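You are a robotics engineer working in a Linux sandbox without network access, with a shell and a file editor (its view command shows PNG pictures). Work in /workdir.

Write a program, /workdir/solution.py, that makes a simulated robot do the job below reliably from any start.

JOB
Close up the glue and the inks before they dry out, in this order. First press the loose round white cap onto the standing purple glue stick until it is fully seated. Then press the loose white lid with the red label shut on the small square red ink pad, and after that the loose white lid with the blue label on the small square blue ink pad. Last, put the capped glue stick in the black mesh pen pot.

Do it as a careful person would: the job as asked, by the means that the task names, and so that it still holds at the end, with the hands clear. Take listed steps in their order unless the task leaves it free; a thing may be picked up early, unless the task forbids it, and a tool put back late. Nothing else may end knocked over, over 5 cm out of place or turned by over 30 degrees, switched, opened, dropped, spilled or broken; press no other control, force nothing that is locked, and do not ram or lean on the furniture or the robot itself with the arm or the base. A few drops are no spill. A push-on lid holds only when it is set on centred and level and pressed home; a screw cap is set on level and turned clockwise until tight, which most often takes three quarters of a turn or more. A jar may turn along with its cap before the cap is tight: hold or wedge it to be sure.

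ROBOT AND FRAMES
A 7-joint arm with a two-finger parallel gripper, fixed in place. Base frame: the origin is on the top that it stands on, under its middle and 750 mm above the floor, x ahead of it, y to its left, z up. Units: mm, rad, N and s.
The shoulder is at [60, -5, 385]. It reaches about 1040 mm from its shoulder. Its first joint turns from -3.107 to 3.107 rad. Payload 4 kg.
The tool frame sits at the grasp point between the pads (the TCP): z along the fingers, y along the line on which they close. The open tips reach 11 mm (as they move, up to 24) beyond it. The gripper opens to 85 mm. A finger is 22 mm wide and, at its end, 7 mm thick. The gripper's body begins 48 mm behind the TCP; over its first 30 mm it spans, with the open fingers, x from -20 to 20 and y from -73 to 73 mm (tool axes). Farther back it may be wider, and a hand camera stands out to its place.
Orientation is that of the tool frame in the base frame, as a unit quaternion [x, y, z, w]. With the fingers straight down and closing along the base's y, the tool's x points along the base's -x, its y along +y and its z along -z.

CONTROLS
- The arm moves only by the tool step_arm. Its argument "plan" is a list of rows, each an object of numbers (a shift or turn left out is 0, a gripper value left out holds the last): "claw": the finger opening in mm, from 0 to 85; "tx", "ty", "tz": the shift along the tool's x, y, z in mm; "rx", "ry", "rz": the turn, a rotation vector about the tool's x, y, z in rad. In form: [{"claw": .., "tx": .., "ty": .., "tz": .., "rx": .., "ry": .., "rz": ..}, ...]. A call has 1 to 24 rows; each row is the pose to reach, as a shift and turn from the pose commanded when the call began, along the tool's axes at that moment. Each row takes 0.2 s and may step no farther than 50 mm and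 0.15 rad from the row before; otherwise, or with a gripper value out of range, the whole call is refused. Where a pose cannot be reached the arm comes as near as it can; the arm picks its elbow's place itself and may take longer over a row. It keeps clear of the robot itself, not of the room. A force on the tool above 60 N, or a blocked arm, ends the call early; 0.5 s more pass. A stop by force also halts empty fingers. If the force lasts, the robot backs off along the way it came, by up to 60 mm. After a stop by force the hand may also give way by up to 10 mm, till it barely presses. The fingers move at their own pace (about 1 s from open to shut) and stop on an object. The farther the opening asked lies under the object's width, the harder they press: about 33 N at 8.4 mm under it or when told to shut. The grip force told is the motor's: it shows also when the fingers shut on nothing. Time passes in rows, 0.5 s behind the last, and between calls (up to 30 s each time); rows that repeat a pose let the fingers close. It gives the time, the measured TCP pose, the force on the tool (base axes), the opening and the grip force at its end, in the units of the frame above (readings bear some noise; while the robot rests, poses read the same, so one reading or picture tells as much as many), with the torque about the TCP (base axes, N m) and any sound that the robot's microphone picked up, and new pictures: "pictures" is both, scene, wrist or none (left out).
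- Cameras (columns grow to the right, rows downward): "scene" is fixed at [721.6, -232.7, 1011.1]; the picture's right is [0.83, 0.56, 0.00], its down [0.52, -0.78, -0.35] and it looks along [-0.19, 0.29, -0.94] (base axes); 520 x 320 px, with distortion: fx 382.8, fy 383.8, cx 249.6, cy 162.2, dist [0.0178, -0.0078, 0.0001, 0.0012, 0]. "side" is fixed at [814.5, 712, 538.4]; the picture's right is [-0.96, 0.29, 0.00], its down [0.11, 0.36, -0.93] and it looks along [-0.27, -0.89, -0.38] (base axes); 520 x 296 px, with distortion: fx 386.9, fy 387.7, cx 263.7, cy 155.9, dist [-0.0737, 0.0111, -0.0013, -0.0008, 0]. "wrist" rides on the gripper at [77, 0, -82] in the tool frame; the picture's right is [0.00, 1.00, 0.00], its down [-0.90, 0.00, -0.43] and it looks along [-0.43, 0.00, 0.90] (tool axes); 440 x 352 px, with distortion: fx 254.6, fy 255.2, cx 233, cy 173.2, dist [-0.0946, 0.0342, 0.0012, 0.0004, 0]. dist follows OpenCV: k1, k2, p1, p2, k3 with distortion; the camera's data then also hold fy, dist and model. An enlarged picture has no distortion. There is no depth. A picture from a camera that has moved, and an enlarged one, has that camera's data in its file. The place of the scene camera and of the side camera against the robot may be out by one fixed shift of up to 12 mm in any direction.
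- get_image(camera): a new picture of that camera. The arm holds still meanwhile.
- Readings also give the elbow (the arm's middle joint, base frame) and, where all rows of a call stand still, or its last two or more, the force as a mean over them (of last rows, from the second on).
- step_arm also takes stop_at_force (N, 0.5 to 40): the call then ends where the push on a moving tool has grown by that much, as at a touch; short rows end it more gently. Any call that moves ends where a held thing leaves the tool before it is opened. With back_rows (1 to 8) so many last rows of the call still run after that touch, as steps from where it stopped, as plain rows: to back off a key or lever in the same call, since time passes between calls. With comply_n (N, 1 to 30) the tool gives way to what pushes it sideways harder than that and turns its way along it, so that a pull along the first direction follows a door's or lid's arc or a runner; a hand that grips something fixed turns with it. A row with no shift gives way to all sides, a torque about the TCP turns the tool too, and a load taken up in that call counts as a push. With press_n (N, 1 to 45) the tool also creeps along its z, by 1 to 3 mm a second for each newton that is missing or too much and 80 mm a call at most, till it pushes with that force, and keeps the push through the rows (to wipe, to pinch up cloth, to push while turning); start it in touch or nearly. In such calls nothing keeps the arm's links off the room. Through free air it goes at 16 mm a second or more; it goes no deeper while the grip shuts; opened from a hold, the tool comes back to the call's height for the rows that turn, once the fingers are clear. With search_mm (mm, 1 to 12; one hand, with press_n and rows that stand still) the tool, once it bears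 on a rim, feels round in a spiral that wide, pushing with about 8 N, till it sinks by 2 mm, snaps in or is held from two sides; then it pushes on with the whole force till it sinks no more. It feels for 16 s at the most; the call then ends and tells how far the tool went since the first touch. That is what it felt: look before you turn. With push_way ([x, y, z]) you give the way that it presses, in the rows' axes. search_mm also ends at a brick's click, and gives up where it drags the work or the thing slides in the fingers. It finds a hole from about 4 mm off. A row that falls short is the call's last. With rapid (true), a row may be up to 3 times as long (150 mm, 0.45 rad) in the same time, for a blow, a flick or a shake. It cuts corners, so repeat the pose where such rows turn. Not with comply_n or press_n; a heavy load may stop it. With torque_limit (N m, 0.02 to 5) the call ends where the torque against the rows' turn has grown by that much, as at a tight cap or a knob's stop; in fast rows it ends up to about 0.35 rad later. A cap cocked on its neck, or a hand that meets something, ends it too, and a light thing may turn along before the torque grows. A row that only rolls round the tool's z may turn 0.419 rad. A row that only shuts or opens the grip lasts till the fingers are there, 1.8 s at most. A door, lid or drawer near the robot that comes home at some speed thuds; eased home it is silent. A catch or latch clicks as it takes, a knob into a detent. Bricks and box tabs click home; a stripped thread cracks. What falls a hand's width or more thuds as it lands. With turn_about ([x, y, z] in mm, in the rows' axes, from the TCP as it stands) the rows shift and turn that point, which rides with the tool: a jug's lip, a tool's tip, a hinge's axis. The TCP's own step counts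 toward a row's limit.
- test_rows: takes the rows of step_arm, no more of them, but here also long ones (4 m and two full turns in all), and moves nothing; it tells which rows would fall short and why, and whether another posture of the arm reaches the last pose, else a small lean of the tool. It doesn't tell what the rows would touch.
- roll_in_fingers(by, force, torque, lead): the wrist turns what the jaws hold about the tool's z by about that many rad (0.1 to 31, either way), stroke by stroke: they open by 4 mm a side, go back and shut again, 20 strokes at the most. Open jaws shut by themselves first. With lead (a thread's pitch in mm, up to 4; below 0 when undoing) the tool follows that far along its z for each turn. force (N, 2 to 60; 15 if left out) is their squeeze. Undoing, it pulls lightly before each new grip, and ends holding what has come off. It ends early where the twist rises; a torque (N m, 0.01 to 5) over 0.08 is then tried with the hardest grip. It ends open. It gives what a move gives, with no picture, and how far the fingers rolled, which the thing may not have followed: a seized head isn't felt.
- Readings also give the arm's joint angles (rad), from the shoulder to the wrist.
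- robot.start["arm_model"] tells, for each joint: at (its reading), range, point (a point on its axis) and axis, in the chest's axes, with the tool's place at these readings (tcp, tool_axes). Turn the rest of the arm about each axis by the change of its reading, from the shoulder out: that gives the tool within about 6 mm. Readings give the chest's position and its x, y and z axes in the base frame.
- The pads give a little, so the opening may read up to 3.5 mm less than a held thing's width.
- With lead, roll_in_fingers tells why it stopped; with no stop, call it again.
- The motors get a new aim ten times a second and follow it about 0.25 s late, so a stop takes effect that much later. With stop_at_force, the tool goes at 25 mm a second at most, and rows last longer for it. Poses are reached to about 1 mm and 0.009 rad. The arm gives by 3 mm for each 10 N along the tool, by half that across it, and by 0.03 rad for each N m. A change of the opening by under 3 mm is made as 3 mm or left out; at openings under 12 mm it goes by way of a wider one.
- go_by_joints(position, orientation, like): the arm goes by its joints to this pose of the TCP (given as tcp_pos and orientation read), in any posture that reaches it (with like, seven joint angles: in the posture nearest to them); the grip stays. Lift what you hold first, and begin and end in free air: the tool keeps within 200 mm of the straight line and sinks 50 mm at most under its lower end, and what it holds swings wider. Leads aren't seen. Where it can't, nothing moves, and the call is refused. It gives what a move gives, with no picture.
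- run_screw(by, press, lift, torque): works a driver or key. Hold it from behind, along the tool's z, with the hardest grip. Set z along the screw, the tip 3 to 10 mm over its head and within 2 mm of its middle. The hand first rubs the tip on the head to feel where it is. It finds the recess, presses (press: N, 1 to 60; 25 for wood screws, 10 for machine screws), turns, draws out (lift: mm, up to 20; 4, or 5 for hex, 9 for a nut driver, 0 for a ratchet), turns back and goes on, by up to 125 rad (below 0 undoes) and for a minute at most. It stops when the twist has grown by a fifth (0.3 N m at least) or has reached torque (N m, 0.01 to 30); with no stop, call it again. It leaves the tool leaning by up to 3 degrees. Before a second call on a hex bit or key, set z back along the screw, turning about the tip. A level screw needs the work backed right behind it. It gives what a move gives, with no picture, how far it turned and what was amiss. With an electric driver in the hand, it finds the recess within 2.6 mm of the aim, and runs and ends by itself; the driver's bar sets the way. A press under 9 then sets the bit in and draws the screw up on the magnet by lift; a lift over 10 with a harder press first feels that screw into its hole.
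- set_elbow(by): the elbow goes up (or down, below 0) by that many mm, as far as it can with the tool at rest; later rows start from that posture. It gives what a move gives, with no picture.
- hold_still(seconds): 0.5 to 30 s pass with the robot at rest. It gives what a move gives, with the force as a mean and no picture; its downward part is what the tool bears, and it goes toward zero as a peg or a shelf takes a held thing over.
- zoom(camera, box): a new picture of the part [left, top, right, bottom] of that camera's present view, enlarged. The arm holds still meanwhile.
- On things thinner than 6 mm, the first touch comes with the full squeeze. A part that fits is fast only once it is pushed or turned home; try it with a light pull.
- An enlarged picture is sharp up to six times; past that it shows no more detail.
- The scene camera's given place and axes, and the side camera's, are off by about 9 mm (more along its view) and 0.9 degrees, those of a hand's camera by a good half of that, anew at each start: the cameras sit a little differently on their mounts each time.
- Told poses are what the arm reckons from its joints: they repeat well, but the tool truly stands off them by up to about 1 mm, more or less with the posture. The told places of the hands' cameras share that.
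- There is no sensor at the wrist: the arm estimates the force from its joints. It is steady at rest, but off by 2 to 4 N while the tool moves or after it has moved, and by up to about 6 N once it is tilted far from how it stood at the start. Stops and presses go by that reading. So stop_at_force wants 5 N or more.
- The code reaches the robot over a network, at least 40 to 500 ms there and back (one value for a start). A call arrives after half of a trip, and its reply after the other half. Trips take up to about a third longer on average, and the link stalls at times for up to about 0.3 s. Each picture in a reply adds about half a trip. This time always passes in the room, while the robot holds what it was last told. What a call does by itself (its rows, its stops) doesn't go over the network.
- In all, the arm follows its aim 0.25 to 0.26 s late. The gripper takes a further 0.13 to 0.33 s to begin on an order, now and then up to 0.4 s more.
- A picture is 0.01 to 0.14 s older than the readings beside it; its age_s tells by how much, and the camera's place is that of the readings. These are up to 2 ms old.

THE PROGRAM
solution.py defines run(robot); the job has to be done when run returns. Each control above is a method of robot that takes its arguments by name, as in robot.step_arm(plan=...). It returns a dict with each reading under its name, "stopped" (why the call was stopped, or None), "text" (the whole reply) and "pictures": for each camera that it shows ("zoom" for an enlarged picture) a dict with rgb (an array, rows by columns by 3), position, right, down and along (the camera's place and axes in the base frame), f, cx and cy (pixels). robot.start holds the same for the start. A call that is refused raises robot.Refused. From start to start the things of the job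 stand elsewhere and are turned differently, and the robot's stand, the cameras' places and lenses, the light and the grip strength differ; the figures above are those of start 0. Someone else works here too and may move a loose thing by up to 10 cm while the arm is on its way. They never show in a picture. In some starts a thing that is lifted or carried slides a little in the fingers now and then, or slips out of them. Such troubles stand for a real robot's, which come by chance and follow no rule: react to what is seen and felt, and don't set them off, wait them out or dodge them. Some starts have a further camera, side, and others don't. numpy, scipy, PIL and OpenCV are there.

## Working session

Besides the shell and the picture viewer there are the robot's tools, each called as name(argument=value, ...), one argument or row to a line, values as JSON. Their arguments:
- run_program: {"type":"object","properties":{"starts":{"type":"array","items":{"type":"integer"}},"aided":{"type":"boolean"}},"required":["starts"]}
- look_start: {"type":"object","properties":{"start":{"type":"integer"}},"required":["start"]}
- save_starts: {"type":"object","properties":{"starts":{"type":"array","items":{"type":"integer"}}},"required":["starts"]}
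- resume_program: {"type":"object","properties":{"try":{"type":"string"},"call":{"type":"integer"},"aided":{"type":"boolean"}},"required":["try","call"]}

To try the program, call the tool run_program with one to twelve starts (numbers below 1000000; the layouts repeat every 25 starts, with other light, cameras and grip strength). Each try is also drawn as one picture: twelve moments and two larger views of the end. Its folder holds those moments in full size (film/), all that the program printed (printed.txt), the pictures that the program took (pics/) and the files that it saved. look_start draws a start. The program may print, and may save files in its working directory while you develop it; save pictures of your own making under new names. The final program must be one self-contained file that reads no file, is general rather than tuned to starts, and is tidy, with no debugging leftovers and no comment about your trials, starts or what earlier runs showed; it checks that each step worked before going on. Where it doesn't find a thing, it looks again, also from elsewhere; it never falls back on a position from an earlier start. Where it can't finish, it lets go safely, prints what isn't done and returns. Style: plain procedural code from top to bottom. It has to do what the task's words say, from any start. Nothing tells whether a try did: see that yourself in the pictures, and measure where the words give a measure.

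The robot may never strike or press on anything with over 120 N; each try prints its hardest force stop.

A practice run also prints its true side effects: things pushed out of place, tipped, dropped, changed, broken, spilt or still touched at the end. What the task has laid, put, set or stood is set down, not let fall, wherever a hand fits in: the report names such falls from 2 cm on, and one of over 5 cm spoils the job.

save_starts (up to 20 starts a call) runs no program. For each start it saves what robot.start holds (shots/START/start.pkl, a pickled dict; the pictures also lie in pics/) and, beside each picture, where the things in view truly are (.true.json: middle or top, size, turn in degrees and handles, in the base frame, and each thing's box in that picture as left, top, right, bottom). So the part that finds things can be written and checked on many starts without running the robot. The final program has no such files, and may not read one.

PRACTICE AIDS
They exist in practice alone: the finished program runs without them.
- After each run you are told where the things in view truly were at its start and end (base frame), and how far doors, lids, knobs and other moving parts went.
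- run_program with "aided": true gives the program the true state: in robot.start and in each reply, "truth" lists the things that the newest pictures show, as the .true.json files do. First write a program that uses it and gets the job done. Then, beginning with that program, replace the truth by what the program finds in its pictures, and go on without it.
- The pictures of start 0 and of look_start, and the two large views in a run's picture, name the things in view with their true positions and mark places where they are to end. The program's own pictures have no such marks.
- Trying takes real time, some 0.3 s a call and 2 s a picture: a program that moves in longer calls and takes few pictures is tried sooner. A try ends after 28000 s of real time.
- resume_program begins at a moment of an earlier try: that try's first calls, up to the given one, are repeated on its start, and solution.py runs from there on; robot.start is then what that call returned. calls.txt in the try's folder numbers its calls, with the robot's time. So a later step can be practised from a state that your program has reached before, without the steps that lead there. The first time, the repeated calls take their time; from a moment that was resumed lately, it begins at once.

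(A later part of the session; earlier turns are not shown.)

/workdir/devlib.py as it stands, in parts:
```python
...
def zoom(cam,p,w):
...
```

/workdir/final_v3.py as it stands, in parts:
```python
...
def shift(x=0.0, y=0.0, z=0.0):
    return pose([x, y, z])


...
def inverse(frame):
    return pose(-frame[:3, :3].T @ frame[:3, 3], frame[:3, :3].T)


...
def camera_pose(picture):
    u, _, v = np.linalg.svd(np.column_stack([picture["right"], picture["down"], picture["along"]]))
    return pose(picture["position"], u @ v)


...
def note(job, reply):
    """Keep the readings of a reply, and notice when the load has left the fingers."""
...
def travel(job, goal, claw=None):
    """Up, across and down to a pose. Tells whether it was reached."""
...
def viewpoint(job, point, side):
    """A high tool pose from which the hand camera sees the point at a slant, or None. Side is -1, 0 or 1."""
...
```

View /workdir/m.png

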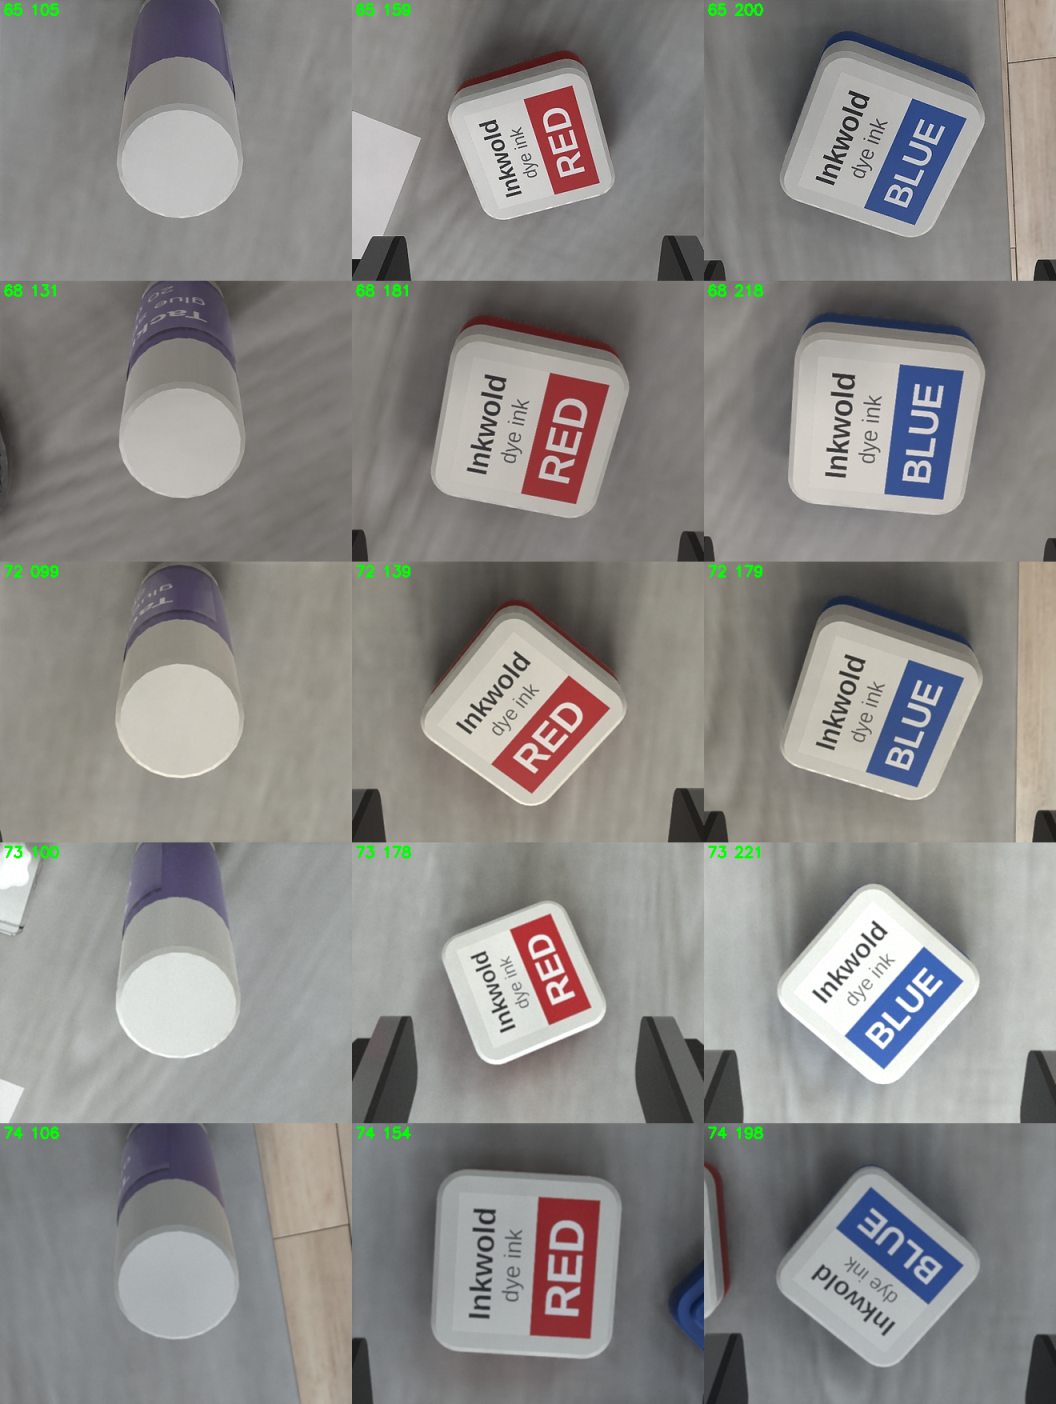

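```bash
cd /workdir && for s in 65 68 72 73 74; do tail -1 runs/056_start$s/calls.txt; done; f=$(ls shots/*/pics/*.true.json shots/*/*.true.json 2>/dev/null | head -1); echo $f; head -c 700 $f; grep -n "truth" src/*.py | head
cat > solution.py <<'EOF'
import json


def run(robot):
    seen = {}
    for camera, (w, h) in (("scene", (520, 320)), ("side", (520, 296))):
        for x in (0, 0.3, 0.6):
            for y in (0, 0.3, 0.6):
                try:
                    reply = robot.zoom(camera=camera, box=[int(w * x), int(h * y), int(w * (x + 0.39)), int(h * (y + 0.39))])
                except robot.Refused:
                    continue
                truth = reply.get("truth") or []
                if isinstance(truth, dict):
                    truth = [dict(v, name=k) if isinstance(v, dict) else {"name": k, "v": v} for k, v in truth.items()]
                for entry in truth:
                    text = json.dumps(entry)
                    if "red ink" in text or "blue ink" in text:
                        seen[text[:45]] = text[:170]
    for text in seen.values():
        print(text)
EOF
```

```text
195 303.1 s step_arm
214 253.0 s step_arm
178 242.5 s step_arm
216 297.3 s step_arm
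196 260.2 s step_arm
shots/0/pics/000_scene.true.json
{"time_s": 0.0, "things": [{"name": "purple glue stick", "centre": [795.0, -148.0, 44.0], "size": [25.0, 25.0, 87.0], "yaw": -34.0, "tilt": 0, "foot_top_z": [0.0, 87.0], "box": [287, 285, 300, 297]}, {"name": "red ink pad", "centre": [604.0, -189.0, 10.0], "size": [50.0, 50.0, 20.0], "yaw": 32.0, "tilt": 0, "foot_top_z": [0.0, 20.0], "box": [209, 251, 230, 272]}, {"name": "blue ink pad", "centre": [539.0, -6.0, 10.0], "size": [50.0, 50.0, 20.0], "yaw": 17.0, "tilt": 0, "foot_top_z": [0.0, 20.0], "box": [228, 179, 250, 201]}, {"name": "pen pot", "centre": [902.0, -34.0, 49.0], "size": [80.0, 80.0, 98.0], "yaw": 132.0, "tilt": 0, "foot_top_z": [0.0, 98.0], "box": [335, 255, 380, 294]}, {"name"
```

```bash
cd /workdir && cat > solution.py <<'EOF'
def run(robot):
    seen = {}
    for camera, (w, h) in (("scene", (520, 320)), ("side", (520, 296))):
        for x in (0, 0.3, 0.6):
            for y in (0, 0.3, 0.6):
                try:
                    reply = robot.zoom(camera=camera, box=[int(w * x), int(h * y), int(w * (x + 0.39)), int(h * (y + 0.39))])
                except robot.Refused:
                    continue
                truth = reply.get("truth") or []
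                for entry in truth["things"] if isinstance(truth, dict) and "things" in truth else truth:
                    if entry["name"].startswith(("red ink", "blue ink", "purple")):
                        seen[entry["name"]] = [entry.get(key) for key in ("centre", "yaw", "tilt", "foot_top_z")]
    for name in sorted(seen):
        print(name, seen[name])
EOF
```

```text
(no output)
```

resume_program(
  try="056_start73",
  call=216,
  aided=true,
)

```text
start 73: the program ran to its end; ended at 303 s after 18 calls; force stops 0; side effects: none; picture: runs/057_start73/film.png
truly, at the start (base frame, mm): purple glue stick middle [288.0, 609.0, 44.0], turned -69.0 degrees; red ink pad middle [534.0, 684.0, 10.0], turned 164.0 degrees; blue ink pad middle [632.0, 576.0, 10.0], turned 94.0 degrees; pen pot middle [269.0, 201.0, 49.0], turned 113.0 degrees; purple glue stick cap middle [311.0, 452.0, 15.0], turned 45.0 degrees; white card scrap middle [146.0, 546.0, 0.0], its own corners [[137.0, 478.0, 0.0], [214.0, 554.0, 0.0], [155.0, 614.0, 0.0], [78.0, 538.0, 0.0]], 100% lying open; small acrylic block middle [236.0, 641.0, 12.0], turned 50.0 degrees
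truly, at the end (base frame, mm): purple glue stick middle [269.0, 200.0, 48.0], turned -99.0 degrees; red ink pad middle [626.0, 701.0, 10.0], turned 164.0 degrees; blue ink pad middle [630.0, 576.0, 10.0], turned 97.0 degrees; pen pot middle [269.0, 201.0, 49.0], turned 113.0 degrees; purple glue stick cap middle [269.0, 200.0, 87.0], turned 30.0 degrees; white card scrap middle [146.0, 546.0, 0.0], its own corners [[137.0, 478.0, 0.0], [214.0, 554.0, 0.0], [155.0, 614.0, 0.0], [78.0, 538.0, 0.0]], 100% lying open
truly, parts that move: stamp case lid turns from 0 (shut) to 178 (open) degrees: -0 at the start, -0 to -0 on the way, -0 at the end; mister pump head slides from 0 (shut) to 5 (open) mm: -0 at the start, -0 to -0 on the way, -0 at the end; stamping platform lid turns from 0 (shut) to 180 (open) degrees: -0.3 at the start, -0.3 to -0.3 on the way, -0.3 at the end
blue ink pad [[630.0, 576.0, 10.0], 97.0, 0, [0.0, 20.0]]
purple glue stick [[269.0, 200.0, 48.0], -99.0, 0, [4.0, 91.0]]
purple glue stick cap [[269.0, 200.0, 87.0], 30.0, 0, [72.0, 101.0]]
red ink pad [[626.0, 701.0, 10.0], 164.0, 0, [0.0, 20.0]]
```

```bash
cd /workdir && cp final_v3.py solution.py && cat >> solution.py <<'EOF'


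def run(robot):
    def things(reply):
        truth = reply.get("truth") or []
        return {e["name"]: e for e in (truth["things"] if isinstance(truth, dict) and "things" in truth else truth)}

    job = SimpleNamespace(robot=robot, places={}, spots=[], failed=[], not_there=[], tumbled=set(),
                          pot_belongs=None, held=None, sounds="")
    note(job, robot.hold_still(seconds=0.5))
    wrist = robot.get_image(camera="wrist")["pictures"]["wrist"]
    job.mount = job.told_mount = inverse(job.tool) @ camera_pose(wrist)
    known = things(robot.get_image(camera="scene"))
    job.places["pot"] = shift(*known["pen pot"]["centre"][:2])
    for name in ("red ink pad", "blue ink pad"):
        travel(job, viewpoint(job, np.array(known[name]["centre"]), 0), 85)
        seen = things(robot.get_image(camera="wrist"))
        for key in (name, name + " lid"):
            print(key, [seen.get(key, {}).get(k) for k in ("centre", "yaw", "tilt", "foot_top_z")])
EOF
```

```text
(no output)
```

resume_program(
  try="056_start73",
  call=216,
  aided=true,
)

```text
start 73: the program ran to its end; ended at 305 s after 7 calls; force stops 0; side effects: none; picture: runs/058_start73/film.png
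truly, at the start (base frame, mm): purple glue stick middle [288.0, 609.0, 44.0], turned -69.0 degrees; red ink pad middle [534.0, 684.0, 10.0], turned 164.0 degrees; blue ink pad middle [632.0, 576.0, 10.0], turned 94.0 degrees; pen pot middle [269.0, 201.0, 49.0], turned 113.0 degrees; purple glue stick cap middle [311.0, 452.0, 15.0], turned 45.0 degrees; white card scrap middle [146.0, 546.0, 0.0], its own corners [[137.0, 478.0, 0.0], [214.0, 554.0, 0.0], [155.0, 614.0, 0.0], [78.0, 538.0, 0.0]], 100% lying open; small acrylic block middle [236.0, 641.0, 12.0], turned 50.0 degrees
truly, at the end (base frame, mm): purple glue stick middle [269.0, 200.0, 48.0], turned -99.0 degrees; red ink pad middle [626.0, 701.0, 10.0], turned 164.0 degrees; blue ink pad middle [630.0, 576.0, 10.0], turned 97.0 degrees; pen pot middle [269.0, 201.0, 49.0], turned 113.0 degrees; blue ink pad lid middle [630.0, 576.0, 18.0], turned 4.0 degrees; red ink pad lid middle [626.0, 701.0, 18.0], turned 74.0 degrees; stamp scrubbing pad middle [488.0, 799.0, 7.0], turned 45.0 degrees; small acrylic block middle [236.0, 641.0, 12.0], turned 50.0 degrees; purple glue stick cap middle [269.0, 200.0, 87.0], turned 30.0 degrees; white card scrap middle [146.0, 546.0, 0.0], its own corners [[137.0, 478.0, 0.0], [214.0, 554.0, 0.0], [155.0, 614.0, 0.0], [78.0, 538.0, 0.0]], 100% lying open; black ink pad middle [229.0, 766.0, 11.0], turned 26.0 degrees; black ink pad lid middle [229.0, 766.0, 6.0], turned 26.0 degrees
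truly, parts that move: stamp case lid turns from 0 (shut) to 178 (open) degrees: -0 at the start, -0 to -0 on the way, -0 at the end; mister pump head slides from 0 (shut) to 5 (open) mm: -0 at the start, -0 to -0 on the way, -0 at the end
red ink pad [[626.0, 701.0, 10.0], 164.0, 0, [0.0, 20.0]]
red ink pad lid [[626.0, 701.0, 18.0], 74.0, 0, [12.0, 24.0]]
blue ink pad [[630.0, 576.0, 10.0], 97.0, 0, [0.0, 20.0]]
blue ink pad lid [[630.0, 576.0, 18.0], 4.0, 0, [12.0, 24.0]]
```

resume_program(
  try="056_start74",
  call=196,
  aided=true,
)

```text
start 74: the program ran to its end; ended at 267 s after 7 calls; force stops 0; side effects: none; picture: runs/059_start74/film.png
truly, at the start (base frame, mm): purple glue stick middle [555.0, -104.0, 44.0], turned -163.0 degrees; red ink pad middle [854.0, 48.0, 10.0], turned 0.0 degrees; blue ink pad middle [843.0, -28.0, 10.0], turned -132.0 degrees; pen pot middle [296.0, 84.0, 49.0], turned -99.0 degrees; purple glue stick cap middle [540.0, 100.0, 15.0], turned 0.0 degrees
truly, at the end (base frame, mm): purple glue stick middle [296.0, 84.0, 48.0], turned -133.0 degrees; red ink pad middle [854.0, 49.0, 10.0], turned 0.0 degrees; blue ink pad middle [843.0, -28.0, 10.0], turned -132.0 degrees; pen pot middle [296.0, 84.0, 49.0], turned -99.0 degrees; blue ink pad lid middle [843.0, -28.0, 18.0], turned 48.0 degrees; red ink pad lid middle [854.0, 49.0, 18.0], turned 0.0 degrees; stamp scrubbing pad middle [910.0, 220.0, 7.0], turned 0.0 degrees; small acrylic block middle [620.0, 286.0, 12.0], turned 5.0 degrees; white card scrap middle [489.0, 283.0, 0.0], its own corners [[435.0, 241.0, 0.0], [543.0, 241.0, 0.0], [544.0, 325.0, 0.0], [436.0, 325.0, 0.0]], 100% lying open; black ink pad middle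 [703.0, 380.0, 11.0], turned -19.0 degrees; black ink pad lid middle [703.0, 380.0, 6.0], turned -19.0 degrees; dog stamp middle [601.0, 372.0, 19.0], turned 0.0 degrees; large acrylic block middle [603.0, 373.0, 9.0], turned -180.0 degrees; purple glue stick cap middle [296.0, 84.0, 87.0], turned 0.0 degrees
truly, parts that move: stamping platform lid turns from 0 (shut) to 180 (open) degrees: -0.3 at the start, -0.3 to -0.3 on the way, -0.3 at the end; stamp case lid turns from 0 (shut) to 178 (open) degrees: -0 at the start, -0 to -0 on the way, -0 at the end; mister pump head slides from 0 (shut) to 5 (open) mm: -0 at the start, -0 to -0 on the way, -0 at the end
red ink pad [[854.0, 49.0, 10.0], 0.0, 0, [0.0, 20.0]]
red ink pad lid [[854.0, 49.0, 18.0], 0.0, 0, [12.0, 24.0]]
blue ink pad [[843.0, -28.0, 10.0], -132.0, 0, [0.0, 20.0]]
blue ink pad lid [[843.0, -28.0, 18.0], 48.0, 0, [12.0, 24.0]]
```

resume_program(
  try="056_start65",
  call=195,
  aided=true,
)

```text
start 65: the program ran to its end; ended at 313 s after 7 calls; force stops 0; side effects: none; picture: runs/060_start65/film.png
truly, at the start (base frame, mm): purple glue stick middle [538.0, 105.0, 44.0], turned -73.0 degrees; red ink pad middle [516.0, 203.0, 10.0], turned 41.0 degrees; blue ink pad middle [736.0, -90.0, 10.0], turned -118.0 degrees; pen pot middle [257.0, 223.0, 49.0], turned -41.0 degrees; white card scrap middle [439.0, 283.0, 0.0], its own corners [[385.0, 241.0, 0.0], [493.0, 241.0, 0.0], [494.0, 325.0, 0.0], [386.0, 325.0, 0.0]], 100% lying open; brown ink pad lid middle [388.0, 522.0, 18.0], turned 33.0 degrees; brown ink pad middle [388.0, 522.0, 10.0], turned 33.0 degrees; kraft card offcut middle [90.0, 425.0, 0.0], its own corners [[50.0, 431.0, 0.0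], [105.0, 388.0, 0.0], [130.0, 419.0, 0.0], [75.0, 462.0, 0.0]], 100% lying open; dog stamp middle [551.0, 372.0, 19.0], turned 0.0 degrees; large acrylic block middle [553.0, 373.0, 9.0], turned -180.0 degrees; gold ink pad lid middle [478.0, 556.0, 18.0], turned -21.0 degrees; red marker middle [275.0, 623.0, 6.0], turned 93.0 degrees; woof word stamp middle [15.0, 265.0, 10.0], turned 180.0 degrees; gold ink pad middle [478.0, 556.0, 10.0], turned -21.0 degrees; stamping platform lid middle [10.0, 245.0, 14.0], turned to -0.3 degrees (shut 0.0, open 180.0); red marker cap middle [333.0, 628.0, 7.0], turned 93.0 degrees
truly, at the end (base frame, mm): purple glue stick middle [256.0, 223.0, 48.0], turned -44.0 degrees; red ink pad middle [516.0, 203.0, 10.0], turned 42.0 degrees; blue ink pad middle [736.0, -90.0, 10.0], turned -119.0 degrees; pen pot middle [257.0, 223.0, 49.0], turned -41.0 degrees; blue ink pad lid middle [736.0, -90.0, 18.0], turned -29.0 degrees; stamp scrubbing pad middle [860.0, 220.0, 7.0], turned 0.0 degrees; red ink pad lid middle [516.0, 203.0, 18.0], turned 41.0 degrees
truly, parts that move: stamping platform lid turns from 0 (shut) to 180 (open) degrees: -0.3 at the start, -0.3 to -0.3 on the way, -0.3 at the end; stamp case lid turns from 0 (shut) to 178 (open) degrees: -0 at the start, -0 to -0 on the way, -0 at the end
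red ink pad [[516.0, 203.0, 10.0], 42.0, 0, [0.0, 20.0]]
red ink pad lid [[516.0, 203.0, 18.0], 41.0, 0, [12.0, 24.0]]
blue ink pad [[736.0, -90.0, 10.0], -119.0, 0, [0.0, 20.0]]
blue ink pad lid [[736.0, -90.0, 18.0], -29.0, 0, [12.0, 24.0]]
```

resume_program(
  try="056_start68",
  call=214,
  aided=true,
)

```text
start 68: the program ran to its end; ended at 260 s after 7 calls; force stops 0; side effects: none; picture: runs/061_start68/film.png
truly, at the start (base frame, mm): purple glue stick middle [245.0, 259.0, 44.0], turned -174.0 degrees; red ink pad middle [572.0, 190.0, 10.0], turned -171.0 degrees; blue ink pad middle [440.0, 173.0, 10.0], turned -161.0 degrees; pen pot middle [144.0, 278.0, 49.0], turned 108.0 degrees; white card scrap middle [389.0, 283.0, 0.0], its own corners [[335.0, 241.0, 0.0], [443.0, 241.0, 0.0], [444.0, 325.0, 0.0], [336.0, 325.0, 0.0]], 100% lying open; dog stamp middle [501.0, 372.0, 19.0], turned 0.0 degrees; brown ink pad lid middle [338.0, 522.0, 18.0], turned 33.0 degrees; large acrylic block middle [503.0, 373.0, 9.0], turned -180.0 degrees; small acrylic block middle [520.0, 286.0, 12.0], turned 5.0 degrees
truly, at the end (base frame, mm): purple glue stick middle [142.0, 276.0, 48.0], turned -159.0 degrees; red ink pad middle [570.0, 191.0, 10.0], turned -173.0 degrees; blue ink pad middle [439.0, 173.0, 10.0], turned -161.0 degrees; pen pot middle [144.0, 278.0, 49.0], turned 108.0 degrees; blue ink pad lid middle [439.0, 173.0, 18.0], turned 19.0 degrees; red ink pad lid middle [570.0, 191.0, 18.0], turned 9.0 degrees; small acrylic block middle [520.0, 286.0, 12.0], turned 5.0 degrees; white card scrap middle [389.0, 283.0, 0.0], its own corners [[335.0, 241.0, 0.0], [443.0, 241.0, 0.0], [444.0, 325.0, 0.0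], [336.0, 325.0, 0.0]], 100% lying open; dog stamp middle [501.0, 372.0, 19.0], turned 0.0 degrees; large acrylic block middle [503.0, 373.0, 9.0], turned -180.0 degrees; black ink pad middle [603.0, 380.0, 11.0], turned -19.0 degrees; black ink pad lid middle [603.0, 380.0, 6.0], turned -19.0 degrees; purple glue stick cap middle [142.0, 276.0, 87.0], turned 0.0 degrees; paw stamp middle [525.0, 533.0, 19.0], turned 0.0 degrees; stamp scrubbing pad middle [810.0, 220.0, 7.0], turned 0.0 degrees; brown ink pad lid middle [338.0, 522.0, 18.0], turned 33.0 degrees
truly, parts that move: stamping platform lid turns from 0 (shut) to 180 (open) degrees: -0.3 at the start, -0.3 to -0.3 on the way, -0.3 at the end; gift box roof turns from 0 (shut) to 200 (open) degrees: -0 at the start, -0 to -0 on the way, -0 at the end; stamp case lid turns from 0 (shut) to 178 (open) degrees: -0 at the start, -0 to -0 on the way, -0 at the end
red ink pad [[570.0, 191.0, 10.0], -173.0, 0, [0.0, 20.0]]
red ink pad lid [[570.0, 191.0, 18.0], 9.0, 0, [12.0, 24.0]]
blue ink pad [[439.0, 173.0, 10.0], -161.0, 0, [0.0, 20.0]]
blue ink pad lid [[439.0, 173.0, 18.0], 19.0, 0, [12.0, 24.0]]
```

resume_program(
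  try="056_start72",
  call=178,
  aided=true,
)

```text
start 72: the program ran to its end; ended at 251 s after 7 calls; force stops 0; side effects: none; picture: runs/062_start72/film.png
truly, at the start (base frame, mm): purple glue stick middle [447.0, 594.0, 44.0], turned -139.0 degrees; red ink pad middle [551.0, 532.0, 10.0], turned 98.0 degrees; blue ink pad middle [482.0, 361.0, 10.0], turned -159.0 degrees; pen pot middle [167.0, 271.0, 49.0], turned -139.0 degrees; purple glue stick cap middle [382.0, 523.0, 15.0], turned 45.0 degrees; white card scrap middle [217.0, 617.0, 0.0], its own corners [[208.0, 549.0, 0.0], [285.0, 625.0, 0.0], [226.0, 685.0, 0.0], [149.0, 609.0, 0.0]], 100% lying open
truly, at the end (base frame, mm): purple glue stick middle [167.0, 272.0, 48.0], turned -124.0 degrees; red ink pad middle [550.0, 532.0, 10.0], turned 98.0 degrees; blue ink pad middle [482.0, 362.0, 10.0], turned -159.0 degrees; pen pot middle [167.0, 271.0, 49.0], turned -139.0 degrees; blue ink pad lid middle [482.0, 362.0, 18.0], turned 21.0 degrees; red ink pad lid middle [550.0, 532.0, 18.0], turned 8.0 degrees; purple glue stick cap middle [167.0, 272.0, 87.0], turned 45.0 degrees; white card scrap middle [217.0, 617.0, 0.0], its own corners [[208.0, 549.0, 0.0], [285.0, 625.0, 0.0], [226.0, 685.0, 0.0], [149.0, 609.0, 0.0]], 100% lying open; small acrylic block middle [307.0, 712.0, 12.0], turned 50.0 degrees
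truly, parts that move: stamping platform lid turns from 0 (shut) to 180 (open) degrees: -0.3 at the start, -0.3 to -0.3 on the way, -0.3 at the end; stamp case lid turns from 0 (shut) to 178 (open) degrees: -0 at the start, -0 to -0 on the way, -0 at the end
red ink pad [[550.0, 532.0, 10.0], 98.0, 0, [0.0, 20.0]]
red ink pad lid [[550.0, 532.0, 18.0], 8.0, 0, [12.0, 24.0]]
blue ink pad [[482.0, 362.0, 10.0], -159.0, 0, [0.0, 20.0]]
blue ink pad lid [[482.0, 362.0, 18.0], 21.0, 0, [12.0, 24.0]]
```

```bash
cd /workdir && cp final_v3.py solution.py && cmp solution.py runs/056_start65/solution.py && echo "restored, identical to the tried version"
```

```text
restored, identical to the tried version
```

```bash
cd /workdir && cmp solution.py runs/056_start74/solution.py && echo identical && grep -n -E "truth|open\(|imwrite|imread|pickle" solution.py; tail -3 solution.py; for s in 65 71; do cat runs/056_start$s/printed.txt; done
```

```text
identical
    set_aside(job)
    move(job, [raised(job, job.tool)])
    print("Not done: " + "; ".join(to_do) + "." if to_do else "The job is done.")
The red lid has slipped out of the fingers.
The job is done.
The cap has slipped out of the fingers.
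The job is done.
```

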